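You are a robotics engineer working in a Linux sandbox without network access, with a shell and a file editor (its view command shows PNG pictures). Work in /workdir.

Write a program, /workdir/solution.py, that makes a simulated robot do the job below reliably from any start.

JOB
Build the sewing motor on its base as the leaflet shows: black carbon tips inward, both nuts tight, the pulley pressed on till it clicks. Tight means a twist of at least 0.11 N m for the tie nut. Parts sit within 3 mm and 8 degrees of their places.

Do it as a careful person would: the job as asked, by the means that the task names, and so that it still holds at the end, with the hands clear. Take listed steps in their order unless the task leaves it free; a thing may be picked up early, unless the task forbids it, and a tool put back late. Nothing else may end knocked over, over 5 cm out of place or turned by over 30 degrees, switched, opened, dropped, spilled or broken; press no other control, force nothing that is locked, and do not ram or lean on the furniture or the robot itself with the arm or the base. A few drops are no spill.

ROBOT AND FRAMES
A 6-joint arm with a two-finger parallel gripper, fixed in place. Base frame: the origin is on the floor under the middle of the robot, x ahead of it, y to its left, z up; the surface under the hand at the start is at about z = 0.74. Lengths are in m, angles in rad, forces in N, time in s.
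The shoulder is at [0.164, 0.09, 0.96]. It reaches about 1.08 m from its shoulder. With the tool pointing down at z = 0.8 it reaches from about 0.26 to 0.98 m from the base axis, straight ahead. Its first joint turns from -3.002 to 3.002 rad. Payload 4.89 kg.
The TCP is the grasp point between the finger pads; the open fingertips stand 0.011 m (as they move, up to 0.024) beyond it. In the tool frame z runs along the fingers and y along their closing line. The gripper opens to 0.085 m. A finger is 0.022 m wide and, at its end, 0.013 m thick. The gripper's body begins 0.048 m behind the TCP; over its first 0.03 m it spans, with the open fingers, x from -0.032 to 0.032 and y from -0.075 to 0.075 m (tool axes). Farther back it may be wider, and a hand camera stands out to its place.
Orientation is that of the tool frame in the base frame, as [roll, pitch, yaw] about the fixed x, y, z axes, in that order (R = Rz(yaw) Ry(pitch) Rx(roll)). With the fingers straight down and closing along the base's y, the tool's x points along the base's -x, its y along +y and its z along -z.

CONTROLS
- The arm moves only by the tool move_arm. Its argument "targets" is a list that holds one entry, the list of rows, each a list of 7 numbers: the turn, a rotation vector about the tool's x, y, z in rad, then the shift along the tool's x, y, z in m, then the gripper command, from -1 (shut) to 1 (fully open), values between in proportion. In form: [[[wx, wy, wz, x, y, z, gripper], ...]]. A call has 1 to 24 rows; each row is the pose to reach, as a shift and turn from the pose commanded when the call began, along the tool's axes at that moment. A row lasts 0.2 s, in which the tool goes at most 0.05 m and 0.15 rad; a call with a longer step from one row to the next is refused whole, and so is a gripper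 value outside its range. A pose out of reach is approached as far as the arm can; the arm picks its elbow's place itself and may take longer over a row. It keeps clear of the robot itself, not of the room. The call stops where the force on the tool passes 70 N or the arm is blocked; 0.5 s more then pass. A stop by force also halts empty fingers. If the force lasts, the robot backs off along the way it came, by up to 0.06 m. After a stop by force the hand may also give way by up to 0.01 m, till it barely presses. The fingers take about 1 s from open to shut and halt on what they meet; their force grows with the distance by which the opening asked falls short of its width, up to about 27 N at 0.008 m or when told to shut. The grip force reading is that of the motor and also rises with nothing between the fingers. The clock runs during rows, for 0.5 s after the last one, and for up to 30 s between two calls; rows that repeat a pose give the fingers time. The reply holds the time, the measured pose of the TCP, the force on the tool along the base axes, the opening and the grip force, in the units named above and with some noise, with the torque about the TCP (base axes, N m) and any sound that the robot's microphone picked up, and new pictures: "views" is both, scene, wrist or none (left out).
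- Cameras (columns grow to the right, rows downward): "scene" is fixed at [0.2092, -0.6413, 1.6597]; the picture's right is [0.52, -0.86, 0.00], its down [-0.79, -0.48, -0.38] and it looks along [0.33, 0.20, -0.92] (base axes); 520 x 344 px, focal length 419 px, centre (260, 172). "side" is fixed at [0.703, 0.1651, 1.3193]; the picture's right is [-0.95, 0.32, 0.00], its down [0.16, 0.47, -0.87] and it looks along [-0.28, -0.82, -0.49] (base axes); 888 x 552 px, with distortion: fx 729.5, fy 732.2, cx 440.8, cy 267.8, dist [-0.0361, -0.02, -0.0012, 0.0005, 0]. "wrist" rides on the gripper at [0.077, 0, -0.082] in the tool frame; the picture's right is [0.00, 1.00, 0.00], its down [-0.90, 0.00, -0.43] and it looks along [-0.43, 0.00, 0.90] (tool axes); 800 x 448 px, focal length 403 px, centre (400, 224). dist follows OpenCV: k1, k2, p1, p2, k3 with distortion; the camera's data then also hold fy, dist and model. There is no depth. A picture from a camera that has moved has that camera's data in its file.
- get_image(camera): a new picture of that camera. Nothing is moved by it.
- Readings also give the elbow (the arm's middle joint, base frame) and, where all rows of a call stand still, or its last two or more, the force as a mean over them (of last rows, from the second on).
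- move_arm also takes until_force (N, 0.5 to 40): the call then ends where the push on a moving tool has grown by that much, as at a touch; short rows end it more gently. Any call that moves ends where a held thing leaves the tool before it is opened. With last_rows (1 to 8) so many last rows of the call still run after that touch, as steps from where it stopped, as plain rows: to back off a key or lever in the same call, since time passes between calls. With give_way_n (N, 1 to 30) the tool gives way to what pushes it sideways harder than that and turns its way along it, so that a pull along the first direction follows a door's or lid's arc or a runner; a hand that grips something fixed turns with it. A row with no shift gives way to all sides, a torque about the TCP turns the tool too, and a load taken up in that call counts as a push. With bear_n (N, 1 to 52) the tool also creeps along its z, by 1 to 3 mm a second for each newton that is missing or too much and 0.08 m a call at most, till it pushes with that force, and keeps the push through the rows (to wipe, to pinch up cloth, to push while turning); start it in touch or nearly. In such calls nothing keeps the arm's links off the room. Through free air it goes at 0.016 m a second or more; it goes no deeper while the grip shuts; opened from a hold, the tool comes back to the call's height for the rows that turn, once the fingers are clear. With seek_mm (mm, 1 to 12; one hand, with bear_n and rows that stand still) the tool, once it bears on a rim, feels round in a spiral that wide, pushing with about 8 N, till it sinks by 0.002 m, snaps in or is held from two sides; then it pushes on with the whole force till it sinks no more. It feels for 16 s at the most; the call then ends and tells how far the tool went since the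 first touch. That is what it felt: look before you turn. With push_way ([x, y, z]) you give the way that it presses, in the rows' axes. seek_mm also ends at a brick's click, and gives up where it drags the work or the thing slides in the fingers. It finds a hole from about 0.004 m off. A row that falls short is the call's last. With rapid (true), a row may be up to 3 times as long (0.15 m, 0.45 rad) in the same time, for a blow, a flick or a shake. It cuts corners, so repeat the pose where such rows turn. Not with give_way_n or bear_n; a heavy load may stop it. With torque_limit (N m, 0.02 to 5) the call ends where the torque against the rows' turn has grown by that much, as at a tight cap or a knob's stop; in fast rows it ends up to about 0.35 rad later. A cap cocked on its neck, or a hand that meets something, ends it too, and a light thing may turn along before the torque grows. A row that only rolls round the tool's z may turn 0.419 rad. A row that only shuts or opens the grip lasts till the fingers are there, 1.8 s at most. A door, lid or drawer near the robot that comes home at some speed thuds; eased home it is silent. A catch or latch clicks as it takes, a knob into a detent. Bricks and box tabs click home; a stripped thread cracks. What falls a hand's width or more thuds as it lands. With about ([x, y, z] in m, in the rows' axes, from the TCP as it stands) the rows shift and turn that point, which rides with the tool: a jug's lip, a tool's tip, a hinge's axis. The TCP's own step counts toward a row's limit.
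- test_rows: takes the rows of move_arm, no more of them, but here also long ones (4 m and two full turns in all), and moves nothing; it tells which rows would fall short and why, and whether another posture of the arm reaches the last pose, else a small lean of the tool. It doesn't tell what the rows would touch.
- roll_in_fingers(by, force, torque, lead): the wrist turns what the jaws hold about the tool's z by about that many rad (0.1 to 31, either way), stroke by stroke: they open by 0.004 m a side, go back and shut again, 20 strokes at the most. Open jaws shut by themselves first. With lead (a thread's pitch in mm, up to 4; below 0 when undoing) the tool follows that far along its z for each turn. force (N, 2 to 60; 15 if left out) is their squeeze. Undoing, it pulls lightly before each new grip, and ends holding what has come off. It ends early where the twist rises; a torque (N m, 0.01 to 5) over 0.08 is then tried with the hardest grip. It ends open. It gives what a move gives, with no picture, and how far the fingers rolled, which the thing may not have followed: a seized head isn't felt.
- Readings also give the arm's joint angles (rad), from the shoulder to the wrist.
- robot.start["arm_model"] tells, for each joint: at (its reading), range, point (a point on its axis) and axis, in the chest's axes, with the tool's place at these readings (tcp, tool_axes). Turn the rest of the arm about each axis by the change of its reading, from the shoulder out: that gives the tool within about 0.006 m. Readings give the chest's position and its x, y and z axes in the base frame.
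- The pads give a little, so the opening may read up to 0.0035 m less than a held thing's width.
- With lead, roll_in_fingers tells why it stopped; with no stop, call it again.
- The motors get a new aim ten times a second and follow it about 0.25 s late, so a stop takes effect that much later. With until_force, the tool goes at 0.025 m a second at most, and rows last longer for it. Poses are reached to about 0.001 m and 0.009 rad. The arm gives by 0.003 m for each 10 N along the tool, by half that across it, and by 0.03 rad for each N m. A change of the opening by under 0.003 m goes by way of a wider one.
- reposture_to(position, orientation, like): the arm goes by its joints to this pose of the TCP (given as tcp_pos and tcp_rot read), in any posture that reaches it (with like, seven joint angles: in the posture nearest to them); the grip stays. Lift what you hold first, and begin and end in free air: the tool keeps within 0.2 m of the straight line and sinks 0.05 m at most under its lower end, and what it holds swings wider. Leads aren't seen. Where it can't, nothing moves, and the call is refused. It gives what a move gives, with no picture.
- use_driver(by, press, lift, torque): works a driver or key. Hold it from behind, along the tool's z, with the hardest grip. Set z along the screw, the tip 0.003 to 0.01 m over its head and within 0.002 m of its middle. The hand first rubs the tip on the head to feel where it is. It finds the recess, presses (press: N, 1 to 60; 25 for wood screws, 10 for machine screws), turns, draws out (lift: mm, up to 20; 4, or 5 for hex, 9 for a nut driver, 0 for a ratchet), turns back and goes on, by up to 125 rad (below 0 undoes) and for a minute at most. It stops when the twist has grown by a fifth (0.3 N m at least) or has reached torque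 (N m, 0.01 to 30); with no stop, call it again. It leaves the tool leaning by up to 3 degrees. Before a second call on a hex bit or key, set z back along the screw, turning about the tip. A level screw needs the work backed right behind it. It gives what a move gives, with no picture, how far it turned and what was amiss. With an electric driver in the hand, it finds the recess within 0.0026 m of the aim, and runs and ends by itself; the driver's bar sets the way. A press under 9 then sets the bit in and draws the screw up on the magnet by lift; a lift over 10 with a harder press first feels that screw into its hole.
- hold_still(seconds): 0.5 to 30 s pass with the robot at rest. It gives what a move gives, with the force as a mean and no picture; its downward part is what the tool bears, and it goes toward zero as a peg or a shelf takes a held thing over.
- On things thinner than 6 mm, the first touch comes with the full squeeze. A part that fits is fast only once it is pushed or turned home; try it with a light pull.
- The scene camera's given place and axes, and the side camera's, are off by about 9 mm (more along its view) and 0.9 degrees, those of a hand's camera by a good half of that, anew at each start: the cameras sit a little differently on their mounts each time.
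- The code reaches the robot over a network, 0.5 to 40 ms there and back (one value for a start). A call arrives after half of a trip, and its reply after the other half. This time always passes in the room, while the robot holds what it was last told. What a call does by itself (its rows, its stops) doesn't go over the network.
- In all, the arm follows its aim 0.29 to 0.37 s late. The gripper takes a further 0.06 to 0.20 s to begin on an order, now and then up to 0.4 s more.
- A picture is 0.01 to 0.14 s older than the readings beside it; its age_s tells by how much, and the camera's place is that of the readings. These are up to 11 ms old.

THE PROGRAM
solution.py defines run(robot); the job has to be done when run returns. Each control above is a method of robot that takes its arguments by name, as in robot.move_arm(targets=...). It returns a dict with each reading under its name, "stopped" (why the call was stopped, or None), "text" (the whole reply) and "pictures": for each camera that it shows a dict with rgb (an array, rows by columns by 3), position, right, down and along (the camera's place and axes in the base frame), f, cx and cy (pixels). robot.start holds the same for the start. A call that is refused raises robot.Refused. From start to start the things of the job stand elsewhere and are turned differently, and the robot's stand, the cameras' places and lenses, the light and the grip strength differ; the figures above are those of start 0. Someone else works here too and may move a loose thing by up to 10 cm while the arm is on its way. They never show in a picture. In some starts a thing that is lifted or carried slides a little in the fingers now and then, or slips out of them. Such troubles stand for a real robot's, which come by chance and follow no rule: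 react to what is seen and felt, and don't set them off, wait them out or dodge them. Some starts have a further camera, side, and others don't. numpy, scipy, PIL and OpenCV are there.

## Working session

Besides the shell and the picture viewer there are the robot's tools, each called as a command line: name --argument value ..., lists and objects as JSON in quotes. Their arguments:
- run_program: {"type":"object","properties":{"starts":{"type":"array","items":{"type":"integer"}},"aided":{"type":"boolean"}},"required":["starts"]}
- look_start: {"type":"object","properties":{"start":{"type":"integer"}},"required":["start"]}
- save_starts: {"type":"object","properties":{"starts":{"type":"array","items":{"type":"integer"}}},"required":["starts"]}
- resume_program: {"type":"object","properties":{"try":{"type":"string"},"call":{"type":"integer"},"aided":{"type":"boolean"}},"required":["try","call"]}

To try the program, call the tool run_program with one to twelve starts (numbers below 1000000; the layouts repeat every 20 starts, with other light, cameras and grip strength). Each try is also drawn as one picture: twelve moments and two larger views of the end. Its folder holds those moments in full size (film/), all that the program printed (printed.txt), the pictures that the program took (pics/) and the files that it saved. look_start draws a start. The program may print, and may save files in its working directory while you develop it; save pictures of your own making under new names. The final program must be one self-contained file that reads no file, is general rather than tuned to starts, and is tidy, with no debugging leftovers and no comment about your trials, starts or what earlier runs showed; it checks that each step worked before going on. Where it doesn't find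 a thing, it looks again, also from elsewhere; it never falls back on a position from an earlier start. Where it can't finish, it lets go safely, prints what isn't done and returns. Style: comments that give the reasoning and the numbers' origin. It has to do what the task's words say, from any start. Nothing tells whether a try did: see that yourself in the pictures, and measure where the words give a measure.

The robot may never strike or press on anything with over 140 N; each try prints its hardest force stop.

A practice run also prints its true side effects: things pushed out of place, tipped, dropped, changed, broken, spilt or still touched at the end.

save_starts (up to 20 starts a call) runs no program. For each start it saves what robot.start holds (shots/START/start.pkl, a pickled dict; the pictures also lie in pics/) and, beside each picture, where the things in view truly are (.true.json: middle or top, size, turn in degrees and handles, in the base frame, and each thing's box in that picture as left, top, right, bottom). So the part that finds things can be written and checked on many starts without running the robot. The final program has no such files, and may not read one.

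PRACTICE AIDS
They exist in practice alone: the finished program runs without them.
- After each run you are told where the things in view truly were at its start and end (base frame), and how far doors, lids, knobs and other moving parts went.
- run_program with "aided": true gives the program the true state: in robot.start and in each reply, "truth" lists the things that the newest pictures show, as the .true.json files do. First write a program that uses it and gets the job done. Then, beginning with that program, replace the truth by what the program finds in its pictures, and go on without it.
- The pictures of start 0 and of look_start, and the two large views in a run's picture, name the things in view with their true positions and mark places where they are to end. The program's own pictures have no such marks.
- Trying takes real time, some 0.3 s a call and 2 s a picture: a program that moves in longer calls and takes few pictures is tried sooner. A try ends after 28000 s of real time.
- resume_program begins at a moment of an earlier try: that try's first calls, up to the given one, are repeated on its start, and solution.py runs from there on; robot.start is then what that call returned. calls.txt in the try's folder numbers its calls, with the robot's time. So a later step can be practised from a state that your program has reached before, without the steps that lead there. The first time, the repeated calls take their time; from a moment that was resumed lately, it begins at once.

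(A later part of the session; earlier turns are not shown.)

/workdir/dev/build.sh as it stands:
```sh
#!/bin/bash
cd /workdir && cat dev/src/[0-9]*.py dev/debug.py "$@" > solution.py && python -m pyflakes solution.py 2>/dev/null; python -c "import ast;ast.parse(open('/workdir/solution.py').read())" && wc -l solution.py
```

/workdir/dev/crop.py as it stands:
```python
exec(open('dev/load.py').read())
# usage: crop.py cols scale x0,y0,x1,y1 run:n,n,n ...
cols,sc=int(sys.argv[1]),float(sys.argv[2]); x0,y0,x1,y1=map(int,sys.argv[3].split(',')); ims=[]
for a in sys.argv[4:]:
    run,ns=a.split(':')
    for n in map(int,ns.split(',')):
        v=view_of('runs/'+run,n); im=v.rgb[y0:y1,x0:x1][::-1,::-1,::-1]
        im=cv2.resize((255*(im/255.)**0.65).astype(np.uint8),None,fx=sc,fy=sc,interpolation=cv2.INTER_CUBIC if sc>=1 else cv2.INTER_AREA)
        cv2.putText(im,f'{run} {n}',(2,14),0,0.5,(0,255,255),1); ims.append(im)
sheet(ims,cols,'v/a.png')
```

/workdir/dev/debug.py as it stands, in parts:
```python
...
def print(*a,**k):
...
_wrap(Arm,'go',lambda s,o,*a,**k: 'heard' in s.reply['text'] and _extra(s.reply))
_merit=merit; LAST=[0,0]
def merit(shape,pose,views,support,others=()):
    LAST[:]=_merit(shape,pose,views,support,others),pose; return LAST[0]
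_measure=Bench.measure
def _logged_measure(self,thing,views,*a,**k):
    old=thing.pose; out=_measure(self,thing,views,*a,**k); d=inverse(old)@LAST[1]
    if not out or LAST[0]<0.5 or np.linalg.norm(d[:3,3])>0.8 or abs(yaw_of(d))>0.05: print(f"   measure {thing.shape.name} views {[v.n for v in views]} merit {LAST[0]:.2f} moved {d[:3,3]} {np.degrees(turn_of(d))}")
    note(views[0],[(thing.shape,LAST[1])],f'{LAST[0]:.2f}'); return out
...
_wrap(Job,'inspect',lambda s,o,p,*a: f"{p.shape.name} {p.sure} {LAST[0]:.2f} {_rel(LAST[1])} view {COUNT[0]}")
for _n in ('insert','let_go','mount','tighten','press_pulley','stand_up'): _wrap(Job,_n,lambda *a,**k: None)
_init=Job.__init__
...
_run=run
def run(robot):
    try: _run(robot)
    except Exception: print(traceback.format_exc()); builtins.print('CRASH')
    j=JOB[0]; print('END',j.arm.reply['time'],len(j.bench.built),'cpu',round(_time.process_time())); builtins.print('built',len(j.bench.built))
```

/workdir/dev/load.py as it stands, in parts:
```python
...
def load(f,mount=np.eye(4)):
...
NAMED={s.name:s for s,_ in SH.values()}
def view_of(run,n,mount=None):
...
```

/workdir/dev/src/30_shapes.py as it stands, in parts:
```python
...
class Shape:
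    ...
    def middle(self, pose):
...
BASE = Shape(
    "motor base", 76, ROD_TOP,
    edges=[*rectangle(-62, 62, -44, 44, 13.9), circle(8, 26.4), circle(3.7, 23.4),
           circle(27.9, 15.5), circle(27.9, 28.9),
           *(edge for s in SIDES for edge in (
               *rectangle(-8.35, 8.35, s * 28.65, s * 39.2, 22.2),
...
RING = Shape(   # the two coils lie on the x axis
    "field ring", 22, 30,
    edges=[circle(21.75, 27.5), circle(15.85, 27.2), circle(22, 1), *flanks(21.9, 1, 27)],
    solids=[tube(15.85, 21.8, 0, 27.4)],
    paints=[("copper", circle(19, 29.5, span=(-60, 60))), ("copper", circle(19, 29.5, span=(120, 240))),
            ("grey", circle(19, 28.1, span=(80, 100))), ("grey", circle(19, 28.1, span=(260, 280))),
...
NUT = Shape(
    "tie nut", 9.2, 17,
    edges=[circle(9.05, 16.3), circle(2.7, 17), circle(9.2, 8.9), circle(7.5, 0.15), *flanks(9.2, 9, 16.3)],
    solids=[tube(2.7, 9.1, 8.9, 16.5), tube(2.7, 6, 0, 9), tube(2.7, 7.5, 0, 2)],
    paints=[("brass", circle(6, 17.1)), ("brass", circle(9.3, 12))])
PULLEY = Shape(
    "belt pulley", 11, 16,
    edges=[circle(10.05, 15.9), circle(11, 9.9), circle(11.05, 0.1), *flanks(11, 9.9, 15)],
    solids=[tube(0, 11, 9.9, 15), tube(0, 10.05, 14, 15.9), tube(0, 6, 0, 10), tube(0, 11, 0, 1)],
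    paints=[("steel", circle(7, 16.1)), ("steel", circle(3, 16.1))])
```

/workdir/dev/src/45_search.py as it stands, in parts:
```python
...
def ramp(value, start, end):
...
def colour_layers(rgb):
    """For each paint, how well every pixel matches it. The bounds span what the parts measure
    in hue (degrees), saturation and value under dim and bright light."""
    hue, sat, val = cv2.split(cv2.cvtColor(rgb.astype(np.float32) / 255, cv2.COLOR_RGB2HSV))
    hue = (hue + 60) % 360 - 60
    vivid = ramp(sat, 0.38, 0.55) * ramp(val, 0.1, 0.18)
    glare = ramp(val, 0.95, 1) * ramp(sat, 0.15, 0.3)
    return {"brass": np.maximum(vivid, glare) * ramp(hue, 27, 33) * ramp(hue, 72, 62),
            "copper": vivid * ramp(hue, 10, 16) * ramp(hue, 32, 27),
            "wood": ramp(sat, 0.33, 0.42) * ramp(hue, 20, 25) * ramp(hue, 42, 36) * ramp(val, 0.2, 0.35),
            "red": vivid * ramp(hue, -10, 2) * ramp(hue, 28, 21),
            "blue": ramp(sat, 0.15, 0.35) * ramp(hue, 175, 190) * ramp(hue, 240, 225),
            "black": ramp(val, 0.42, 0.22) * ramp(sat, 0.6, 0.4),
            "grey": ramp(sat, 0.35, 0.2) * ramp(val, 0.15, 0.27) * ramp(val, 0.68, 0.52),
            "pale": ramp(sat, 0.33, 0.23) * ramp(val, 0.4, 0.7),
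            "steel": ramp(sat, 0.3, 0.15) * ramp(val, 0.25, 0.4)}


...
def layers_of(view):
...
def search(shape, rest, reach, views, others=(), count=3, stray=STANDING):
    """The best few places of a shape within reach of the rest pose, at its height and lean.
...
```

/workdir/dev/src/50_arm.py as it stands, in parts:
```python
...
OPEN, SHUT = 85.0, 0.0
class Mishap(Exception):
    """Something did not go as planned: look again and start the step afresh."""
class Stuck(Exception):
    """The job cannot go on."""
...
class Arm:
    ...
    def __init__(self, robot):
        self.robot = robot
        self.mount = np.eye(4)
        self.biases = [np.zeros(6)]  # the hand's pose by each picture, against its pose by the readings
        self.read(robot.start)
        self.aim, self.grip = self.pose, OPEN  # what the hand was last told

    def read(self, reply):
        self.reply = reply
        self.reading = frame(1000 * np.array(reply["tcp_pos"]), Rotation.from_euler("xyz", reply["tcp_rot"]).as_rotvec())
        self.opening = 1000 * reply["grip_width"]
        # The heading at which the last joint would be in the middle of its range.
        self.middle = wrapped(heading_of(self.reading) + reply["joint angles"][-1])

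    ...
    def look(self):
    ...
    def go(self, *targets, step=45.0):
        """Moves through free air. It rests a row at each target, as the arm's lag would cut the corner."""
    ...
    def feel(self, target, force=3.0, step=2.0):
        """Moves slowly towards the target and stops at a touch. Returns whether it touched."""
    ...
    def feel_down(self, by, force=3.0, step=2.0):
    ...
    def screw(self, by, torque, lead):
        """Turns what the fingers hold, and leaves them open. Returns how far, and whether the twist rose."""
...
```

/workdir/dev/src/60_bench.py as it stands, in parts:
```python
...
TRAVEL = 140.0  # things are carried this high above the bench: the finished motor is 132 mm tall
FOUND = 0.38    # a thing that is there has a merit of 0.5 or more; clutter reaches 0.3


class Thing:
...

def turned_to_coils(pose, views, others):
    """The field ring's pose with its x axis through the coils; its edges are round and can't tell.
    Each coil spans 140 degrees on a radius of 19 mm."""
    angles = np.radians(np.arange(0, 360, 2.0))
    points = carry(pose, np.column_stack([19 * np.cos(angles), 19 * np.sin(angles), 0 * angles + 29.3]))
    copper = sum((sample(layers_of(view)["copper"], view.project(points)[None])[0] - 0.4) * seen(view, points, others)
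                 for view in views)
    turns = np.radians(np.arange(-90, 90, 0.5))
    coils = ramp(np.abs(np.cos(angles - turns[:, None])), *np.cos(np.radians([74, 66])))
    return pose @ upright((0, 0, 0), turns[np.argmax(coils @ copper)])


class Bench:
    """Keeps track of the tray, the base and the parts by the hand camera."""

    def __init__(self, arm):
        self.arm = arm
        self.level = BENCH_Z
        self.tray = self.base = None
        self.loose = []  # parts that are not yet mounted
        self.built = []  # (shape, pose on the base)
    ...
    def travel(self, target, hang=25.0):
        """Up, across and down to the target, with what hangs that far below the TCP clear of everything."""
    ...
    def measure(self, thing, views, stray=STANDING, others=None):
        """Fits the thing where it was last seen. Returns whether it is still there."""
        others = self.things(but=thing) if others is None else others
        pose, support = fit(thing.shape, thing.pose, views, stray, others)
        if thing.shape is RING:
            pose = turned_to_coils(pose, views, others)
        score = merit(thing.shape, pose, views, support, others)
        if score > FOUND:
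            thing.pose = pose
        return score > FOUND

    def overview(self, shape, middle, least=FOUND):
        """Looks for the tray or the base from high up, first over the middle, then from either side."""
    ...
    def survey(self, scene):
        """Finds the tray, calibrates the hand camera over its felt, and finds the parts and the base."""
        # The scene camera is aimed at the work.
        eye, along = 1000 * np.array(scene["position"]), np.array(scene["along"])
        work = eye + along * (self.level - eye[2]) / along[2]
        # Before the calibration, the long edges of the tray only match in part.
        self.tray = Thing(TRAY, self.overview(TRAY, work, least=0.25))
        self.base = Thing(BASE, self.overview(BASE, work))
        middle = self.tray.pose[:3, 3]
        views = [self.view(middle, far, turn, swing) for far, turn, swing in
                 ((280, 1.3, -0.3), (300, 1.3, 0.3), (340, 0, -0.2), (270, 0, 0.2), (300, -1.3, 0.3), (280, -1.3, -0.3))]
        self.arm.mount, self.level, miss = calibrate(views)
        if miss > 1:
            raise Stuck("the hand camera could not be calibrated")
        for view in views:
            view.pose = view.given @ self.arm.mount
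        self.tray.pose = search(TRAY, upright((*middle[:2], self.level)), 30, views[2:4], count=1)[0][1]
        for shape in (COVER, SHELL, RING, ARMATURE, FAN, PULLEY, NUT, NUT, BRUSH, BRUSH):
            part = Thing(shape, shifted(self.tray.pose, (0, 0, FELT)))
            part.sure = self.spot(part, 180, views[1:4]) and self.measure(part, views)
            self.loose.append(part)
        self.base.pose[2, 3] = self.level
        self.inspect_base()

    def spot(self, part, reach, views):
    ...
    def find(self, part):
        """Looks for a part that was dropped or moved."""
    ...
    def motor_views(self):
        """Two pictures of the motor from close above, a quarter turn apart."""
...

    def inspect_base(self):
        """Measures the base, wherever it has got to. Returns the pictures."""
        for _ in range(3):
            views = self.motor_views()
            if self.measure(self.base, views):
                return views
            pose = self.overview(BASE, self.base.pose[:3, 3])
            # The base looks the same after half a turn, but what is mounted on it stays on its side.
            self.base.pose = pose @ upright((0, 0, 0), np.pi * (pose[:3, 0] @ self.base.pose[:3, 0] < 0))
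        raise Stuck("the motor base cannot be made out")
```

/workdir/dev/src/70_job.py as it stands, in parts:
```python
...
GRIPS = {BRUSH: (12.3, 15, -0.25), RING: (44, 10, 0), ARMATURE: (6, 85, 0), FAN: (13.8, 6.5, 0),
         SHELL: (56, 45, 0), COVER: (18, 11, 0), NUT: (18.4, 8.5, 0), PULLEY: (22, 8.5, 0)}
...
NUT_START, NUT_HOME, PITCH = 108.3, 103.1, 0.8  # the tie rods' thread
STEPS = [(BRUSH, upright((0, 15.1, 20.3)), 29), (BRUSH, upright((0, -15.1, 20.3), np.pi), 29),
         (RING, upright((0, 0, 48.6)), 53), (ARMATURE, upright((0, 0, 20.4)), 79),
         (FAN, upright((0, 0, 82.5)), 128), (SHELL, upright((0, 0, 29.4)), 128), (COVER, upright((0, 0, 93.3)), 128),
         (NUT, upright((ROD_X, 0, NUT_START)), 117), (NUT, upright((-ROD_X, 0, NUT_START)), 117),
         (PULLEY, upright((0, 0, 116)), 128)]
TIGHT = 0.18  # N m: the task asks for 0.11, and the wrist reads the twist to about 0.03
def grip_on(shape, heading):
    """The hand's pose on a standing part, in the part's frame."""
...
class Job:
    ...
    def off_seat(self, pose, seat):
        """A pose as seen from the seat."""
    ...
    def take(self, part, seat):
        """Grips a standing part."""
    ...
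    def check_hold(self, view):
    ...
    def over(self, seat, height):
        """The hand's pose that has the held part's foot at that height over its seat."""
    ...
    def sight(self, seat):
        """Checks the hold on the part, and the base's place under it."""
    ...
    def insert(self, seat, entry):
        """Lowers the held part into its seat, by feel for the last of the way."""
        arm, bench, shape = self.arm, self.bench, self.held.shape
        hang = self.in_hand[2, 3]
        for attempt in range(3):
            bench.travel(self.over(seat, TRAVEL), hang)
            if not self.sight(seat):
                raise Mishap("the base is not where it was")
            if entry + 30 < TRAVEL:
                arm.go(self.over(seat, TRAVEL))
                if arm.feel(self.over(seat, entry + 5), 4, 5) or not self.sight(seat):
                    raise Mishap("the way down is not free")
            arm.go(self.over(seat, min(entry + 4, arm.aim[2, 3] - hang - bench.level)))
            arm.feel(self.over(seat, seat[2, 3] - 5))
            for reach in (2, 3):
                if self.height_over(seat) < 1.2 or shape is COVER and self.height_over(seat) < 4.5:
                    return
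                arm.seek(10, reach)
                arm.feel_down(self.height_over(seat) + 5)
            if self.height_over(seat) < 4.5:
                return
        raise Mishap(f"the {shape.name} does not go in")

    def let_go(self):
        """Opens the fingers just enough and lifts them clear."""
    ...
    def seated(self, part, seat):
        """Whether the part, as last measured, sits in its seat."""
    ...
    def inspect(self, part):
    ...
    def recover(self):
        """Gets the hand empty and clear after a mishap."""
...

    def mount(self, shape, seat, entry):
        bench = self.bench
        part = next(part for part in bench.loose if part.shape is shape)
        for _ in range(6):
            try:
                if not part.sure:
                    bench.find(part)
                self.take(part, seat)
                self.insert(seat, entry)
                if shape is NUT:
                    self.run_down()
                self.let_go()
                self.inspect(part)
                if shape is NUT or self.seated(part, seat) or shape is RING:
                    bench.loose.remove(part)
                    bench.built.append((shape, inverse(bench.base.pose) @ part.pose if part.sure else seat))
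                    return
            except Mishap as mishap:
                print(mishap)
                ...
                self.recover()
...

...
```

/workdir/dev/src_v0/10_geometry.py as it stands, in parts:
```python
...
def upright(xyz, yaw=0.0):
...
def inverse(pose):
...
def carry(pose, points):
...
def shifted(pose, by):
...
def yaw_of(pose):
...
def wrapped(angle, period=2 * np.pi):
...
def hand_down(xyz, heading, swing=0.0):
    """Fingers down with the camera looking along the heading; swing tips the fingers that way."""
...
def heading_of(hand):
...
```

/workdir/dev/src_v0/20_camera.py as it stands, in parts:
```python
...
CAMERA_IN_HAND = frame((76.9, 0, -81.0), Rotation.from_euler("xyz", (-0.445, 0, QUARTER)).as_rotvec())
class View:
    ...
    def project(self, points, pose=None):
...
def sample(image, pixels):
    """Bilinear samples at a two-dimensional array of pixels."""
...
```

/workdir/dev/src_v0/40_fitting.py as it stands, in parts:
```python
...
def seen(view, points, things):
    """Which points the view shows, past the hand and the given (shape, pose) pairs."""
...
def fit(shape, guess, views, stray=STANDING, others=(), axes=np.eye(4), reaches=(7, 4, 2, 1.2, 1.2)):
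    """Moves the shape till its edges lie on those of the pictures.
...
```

```bash
cd /workdir && cat >> dev/load.py <<'EOF'
def rec_of(run,n): return pickle.load(open(f'{run}/view{n:03d}.pk','rb'))
EOF
cat > dev/t_truth.py <<'EOF'
exec(open('dev/load.py').read())
# usage: t_truth.py run name first last
run,name=sys.argv[1:3]
for n in range(int(sys.argv[3]),int(sys.argv[4])+1):
    d=rec_of(run,n); T=d['truth']; T=T['things'] if isinstance(T,dict) and 'things' in T else T
    if isinstance(T,dict): T=sum([v['things'] if isinstance(v,dict) else v for v in T.values()],[])
    h=d['given']@inverse(CAMERA_IN_HAND); s=f"{n} hand {h[:3,3]} hd {np.degrees(heading_of(h)):.1f} w {d['opening']:.1f}"
    if d['held']: q=h@d['held'][1]; s+=f" est {NAMED[d['held'][0]].middle(q)} yaw {np.degrees(yaw_of(q)):.1f}"
    print(s,[(t['centre'],t.get('yaw'),t.get('tilt')) for t in T if t['name']==name])
EOF
python dev/t_truth.py runs/012_start5 "field ring" 28 35; python dev/t_truth.py runs/012_start2 "field ring" 25 32; python dev/crop.py 4 1 220,150,580,448 012_start5:30,31,32,33 012_start2:27,28,29,30
```

```text
28 hand [ 541.   -579.94  905.1 ] hd -135.9 w 59.9 [([0.54, -0.579, 0.761], 44.0, 0)]
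29 hand [ 540.65 -580.16  807.98] hd -135.9 w 59.9 [([0.54, -0.579, 0.761], 44.0, 0)]
30 hand [ 541.29 -578.62  776.33] hd -131.8 w 43.8 est [ 540.64 -579.35  760.37] yaw 48.3 [([0.54, -0.579, 0.761], 44.0, 0)]
31 hand [ 596.17 -367.46  911.88] hd -152.0 w 43.8 est [ 595.29 -367.91  895.92] yaw 28.1 [([0.595, -0.368, 0.896], 24.0, 0)]
32 hand [ 594.61 -368.92  827.64] hd -154.2 w 43.8 est [ 593.7  -369.34  811.68] yaw 27.9 [([0.593, -0.369, 0.812], 22.0, 0)]
33 hand [ 594.7  -368.66  904.98] hd -152.7 w 85.5 [([0.594, -0.369, 0.804], 15.0, 0)]
34 hand [ 595.08 -368.55  904.35] hd -62.6 w 85.5 [([0.594, -0.369, 0.804], 15.0, 0)]
35 hand [ 477.11 -641.31  904.94] hd 27.4 w 22.3 [([0.594, -0.369, 0.804], 15.0, 0)]
25 hand [ 546.19 -579.61  905.75] hd -134.8 w 60.2 [([0.546, -0.581, 0.761], 45.0, 0)]
26 hand [ 547.18 -579.57  807.02] hd -134.7 w 60.2 [([0.546, -0.581, 0.761], 45.0, 0)]
27 hand [ 545.57 -581.47  777.24] hd -132.4 w 43.9 est [ 545.96 -581.09  760.13] yaw 47.6 [([0.546, -0.582, 0.761], 45.0, 0)]
28 hand [ 586.6  -399.71  913.48] hd -132.9 w 43.9 est [ 586.98 -399.27  896.36] yaw 47.1 [([0.587, -0.4, 0.897], 44.0, 0)]
29 hand [ 584.2  -401.6   829.04] hd -137.1 w 43.9 est [ 584.61 -401.34  811.92] yaw 47.0 [([0.585, -0.402, 0.813], 40.0, 0)]
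30 hand [ 585.69 -401.37  904.66] hd -133.1 w 85.0 [([0.585, -0.401, 0.804], 42.0, 0)]
31 hand [ 586.36 -400.22  904.96] hd -42.9 w 85.0 [([0.585, -0.401, 0.804], 42.0, 0)]
32 hand [ 481.99 -644.6   904.22] hd -132.8 w 22.0 [([0.585, -0.401, 0.804], 42.0, 0)]
```

View /workdir/v/a.png

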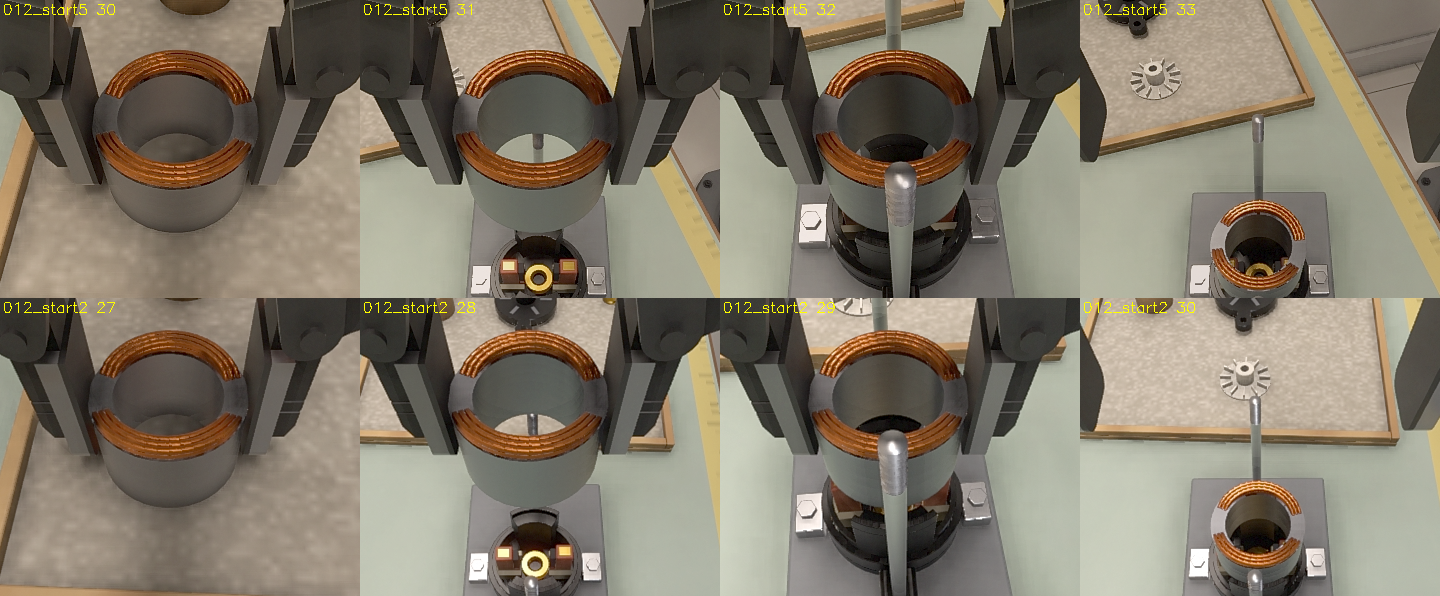

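```bash
cd /workdir && cat >> dev/load.py <<'EOF'
def truths(d,name):
    T=d['truth']; T=T['things'] if isinstance(T,dict) and 'things' in T else T
    if isinstance(T,dict): T=sum([v['things'] if isinstance(v,dict) else v for v in T.values()],[])
    return [t for t in T or [] if t['name']==name]
EOF
cat > dev/t_ring.py <<'EOF'
exec(open('dev/load.py').read())
def coil_turn(pose,views,others,w,z,mode):
    angles=np.radians(np.arange(0,360,2.)); c=0
    for v in views:
        P=[carry(pose,np.column_stack([r*np.cos(angles),r*np.sin(angles),0*angles+z])) for r in (17.5,19,20.5)]
        if mode==0: L=layers_of(v)['copper']
        else: L=ramp(cv2.cvtColor(v.rgb.astype(np.float32)/255,cv2.COLOR_RGB2HSV)[...,1],0.25,0.45)
        c=c+(np.mean([sample(L,v.project(p)[None])[0] for p in P],axis=0)-0.5)*seen(v,P[1],others)
    turns=np.radians(np.arange(-90,90,0.5)); off=np.abs(wrapped(angles-turns[:,None],np.pi))
    return np.degrees(turns[np.argmax(ramp(off,*np.radians([70+w,70-w]))@c)])
cases=[]
for run,ns in [('runs/012_start5',[28,29,30,31,32,33,34]),('runs/012_start2',[25,26,27,28,29,30,31])]:
    for n in ns:
        d=rec_of(run,n); v=view_of(run,n); t=truths(d,'field ring')[0]; p=upright(1000*np.array(t['centre'])-(0,0,15),np.radians(t['yaw']))
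        if d['held']: p[:3,3]=(v.hand@d['held'][1])[:3,3]
        else: p=fit(RING,p,[v],(2,2,.3,1e-5,1e-5,1e-5))[0]
        cases.append((v,p,[(NAMED[a],q) for a,q in d['things'] if a=='motor base']))
for mode in (0,1):
  for w in (4,10,18):
    for z in (28.3,29.3): e=np.array([coil_turn(p,[v],o,w,z,mode) for v,p,o in cases]); print(mode,w,z,e,e.std().round(1))
EOF
python dev/t_ring.py
```

```text
0 4 28.3 [0. 0. 6. 6. 6. 0. 0. 0. 0. 2. 4. 4. 0. 0.] 2.5
0 4 29.3 [ 0.  2. -2.  6.  6.  0.  0.  0.  2.  4.  6.  6.  0.  0.] 2.8
0 10 28.3 [0. 0. 2. 4. 4. 0. 0. 0. 0. 0. 2. 2. 0. 0.] 1.5
0 10 29.3 [0. 0. 0. 4. 4. 0. 0. 0. 0. 0. 2. 2. 0. 0.] 1.5
0 18 28.3 [ 0.  0.  2.  4.  4. -2.  0.  0.  0.  0.  2.  2.  0.  0.] 1.6
0 18 29.3 [0. 0. 0. 2. 4. 0. 0. 0. 0. 0. 2. 2. 0. 0.] 1.2
1 4 28.3 [ 0.  0.  0.  2.  0.  0.  0.  0.  0. -2.  0.  0.  0.  0.] 0.8
1 4 29.3 [ 0.  0.  4. -4. -6. -2.  0.  0. -2.  4. -2.  4.  0.  0.] 2.8
1 10 28.3 [0. 0. 0. 0. 0. 0. 0. 0. 0. 0. 0. 0. 0. 0.] 0.0
1 10 29.3 [ 0.  0.  0. -2. -2. -2.  0.  0.  0.  0.  0.  0.  0.  0.] 0.8
1 18 28.3 [0. 0. 0. 0. 0. 0. 0. 0. 0. 0. 0. 0. 0. 0.] 0.0
1 18 29.3 [ 0.  0.  0.  0.  0. -2.  0.  0.  0.  0.  0.  0.  0.  0.] 0.5
```

```bash
cd /workdir && python - <<'EOF'
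s=open('dev/src/45_search.py').read()
s=s.replace('''            "steel": ramp(sat, 0.3, 0.15) * ramp(val, 0.25, 0.4)}''','''            "steel": ramp(sat, 0.3, 0.15) * ramp(val, 0.25, 0.4),
            "coloured": ramp(sat, 0.25, 0.45)}''')
open('dev/src/45_search.py','w').write(s)

s=open('dev/src/50_arm.py').read()
s=s.replace('''        self.read(robot.start)
''','''        self.clicked = False
        self.read(robot.start)
''')
s=s.replace('''        # The heading at which''','''        self.clicked |= any(word in reply["text"].partition("heard")[2] for word in ("snap", "click"))
        # The heading at which''')
open('dev/src/50_arm.py','w').write(s)

s=open('dev/src/60_bench.py').read()
a=s.index('def turned_to_coils'); b=s.index('class Bench')
s=s[:a]+'''def turned_to_coils(pose, views, others):
    """The field ring's pose with its x axis through the coils; its edges are round and can't tell.
    Each coil spans 140 degrees of the grey top."""
    angles = np.radians(np.arange(360.0))
    rings = carry(pose, np.array([np.column_stack([radius * np.cos(angles), radius * np.sin(angles), 0 * angles + 28.3])
                                  for radius in (17.5, 19, 20.5)]))
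    copper = sum((sample(layers_of(view)["coloured"], view.project(rings)).mean(axis=0) - 0.5) * seen(view, rings[1], others)
                 for view in views)
    turns = np.radians(np.arange(-90.0, 90))
    coils = ramp(np.abs(wrapped(angles - turns[:, None], np.pi)), *np.radians([84, 56]))
    return pose @ upright((0, 0, 0), turns[np.argmax(coils @ copper)])


'''+s[b:]
s=s.replace('''        score = merit(thing.shape, pose, views, support, others)
        if score > FOUND:
            thing.pose = pose
        return score > FOUND
''','''        if support > THERE:
            thing.pose = pose
        return support > THERE
''')
s=s.replace('''FOUND = 0.38    # a thing that is there has a merit of 0.5 or more; clutter reaches 0.3
''','''FOUND = 0.38    # a thing that is there has a merit of 0.5 or more; clutter reaches 0.3
THERE = 0.4     # likewise for the support of a fit: 0.5 or more, and 0.25 on bare felt
''')
s=s.replace('''        self.base.pose[2, 3] = self.level
        self.inspect_base()
''','''        self.base.pose[2, 3], self.base.sure = self.level, False
        self.inspect_base()
''')
a=s.index('    def inspect_base')
s=s[:a]+'''    def inspect_base(self):
        """Measures the base, wherever it has got to. Returns the pictures."""
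        base = self.base

        def moved_to(pose):
            # The base looks the same after half a turn, but what is mounted on it stays on its side.
            base.pose = pose @ upright((0, 0, 0), np.pi * (pose[:3, 0] @ base.pose[:3, 0] < 0))

        for _ in range(3):
            views = self.motor_views()
            if not base.sure:
                for _, pose in search(BASE, base.pose, 16, views, count=1):
                    moved_to(pose)
            base.sure = self.measure(base, views)
            if base.sure:
                return views
            moved_to(self.overview(BASE, base.pose[:3, 3]))
        raise Stuck("the motor base cannot be made out")


'''
open('dev/src/60_bench.py','w').write(s)

s=open('dev/src/70_job.py').read()
s=s.replace('''            if not self.sight(seat):
                raise Mishap("the base is not where it was")''','''            if not self.sight(seat):
                bench.base.sure = False
                raise Mishap("the base is not where it was")''')
a=s.index('    def mount(self'); b=s.index('def run(robot)')
s=s[:a]+'''    def turn_in_seat(self, seat):
        """Turns the held part to its seat's heading without lifting it out."""
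        self.check_hold(self.arm.look())
        self.arm.go(self.over(seat, seat[2, 3] + 0.7), step=5)

    def mount(self, shape, seat, entry):
        bench = self.bench
        part = next(part for part in bench.loose if part.shape is shape)
        for attempt in range(6):
            try:
                if not bench.base.sure:
                    bench.inspect_base()
                if not part.sure:
                    bench.find(part)
                self.take(part, seat)
                if np.linalg.norm(self.off_seat(part.pose, seat)[:3, 3]) < 2:
                    self.turn_in_seat(seat)
                else:
                    self.insert(seat, entry)
                self.let_go()
                self.inspect(part)
                if part.sure and self.seated(part, seat):
                    bench.loose.remove(part)
                    bench.built.append((shape, seat))
                    return
            except Mishap as mishap:
                print(mishap)
                part.sure = False
                self.recover()
        raise Stuck(f"the {shape.name} would not go into its place")

    def turn_nut(self, index, by):
        """Screws one of the mounted nuts on. Returns how far it turned, and whether it is tight."""
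        arm, bench = self.arm, self.bench
        seat = bench.built[index][1]

        def hand():
            return min((bench.base.pose @ seat @ grip_on(NUT, turn) for turn in (0, np.pi)),
                       key=lambda pose: abs(wrapped(heading_of(pose) - heading_of(arm.aim))))
        arm.grip = GRIPS[NUT][0] + 10
        bench.travel(shifted(hand(), (0, 0, 25)), 0)
        if not bench.measure(bench.base, [arm.look()]):
            bench.inspect_base()
        arm.go(shifted(hand(), (0, 0, 14)))
        arm.feel(hand(), 4, 4)
        turned, tight = arm.screw(by, TIGHT, PITCH)
        arm.go(shifted(arm.aim, (0, 0, 20)))
        height = max(seat[2, 3] - PITCH * turned / (2 * np.pi), NUT_HOME + 1)
        bench.built[index] = NUT, upright((*seat[:2, 3], height))
        return turned, tight

    def tighten_nuts(self):
        """Runs the nuts down in turn: one tightened alone tips the cover up under the other."""
        nuts = [index for index, (shape, _) in enumerate(self.bench.built) if shape is NUT]
        settled = False
        for index in nuts * 8:
            turned, tight = self.turn_nut(index, 16)
            if settled and tight and turned < 0.5:
                return
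            settled = tight

    def press_pulley(self):
        arm, bench = self.arm, self.bench
        arm.grip = SHUT
        bench.travel(hand_down((*bench.base.pose[:2, 3], bench.level + TRAVEL + 25), heading_of(arm.aim)))
        arm.feel_down(20)
        for force in (25, 35, 40):
            if not arm.clicked:
                arm.feel_down(15, force, 1)

    def build(self):
        self.bench.survey(self.arm.reply["pictures"]["scene"])
        for shape, seat, entry in STEPS:
            if shape is PULLEY:
                self.tighten_nuts()
                self.arm.clicked = False
            self.mount(shape, seat, entry)
        self.press_pulley()


'''+s[b:]
open('dev/src/70_job.py','w').write(s)

s=open('dev/debug.py').read()
a=s.index('_merit=merit'); b=s.index('_measure=Bench.measure')
s=s[:a]+'''_fit=fit; LAST=[0,0]
def fit(*a,**k):
    out=_fit(*a,**k); LAST[:]=out[::-1]; return out
_coils=turned_to_coils
def turned_to_coils(*a):
    LAST[1]=_coils(*a); return LAST[1]
'''+s[b:]
s=s.replace("np.linalg.norm(d[:3,3])>0.8 or","np.linalg.norm(d[:3,3])>1.5 or").replace("merit {LAST","sup {LAST").replace("'tighten',","'turn_nut','turn_in_seat',")
open('dev/debug.py','w').write(s)
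EOF
cat > dev/x3.py <<'EOF'
def _gripped(self): self.arm.look()
Job.gripped=_gripped
Job.tighten_nuts=lambda self: None
EOF
dev/build.sh dev/x3.py
```

```text
1199 solution.py
```

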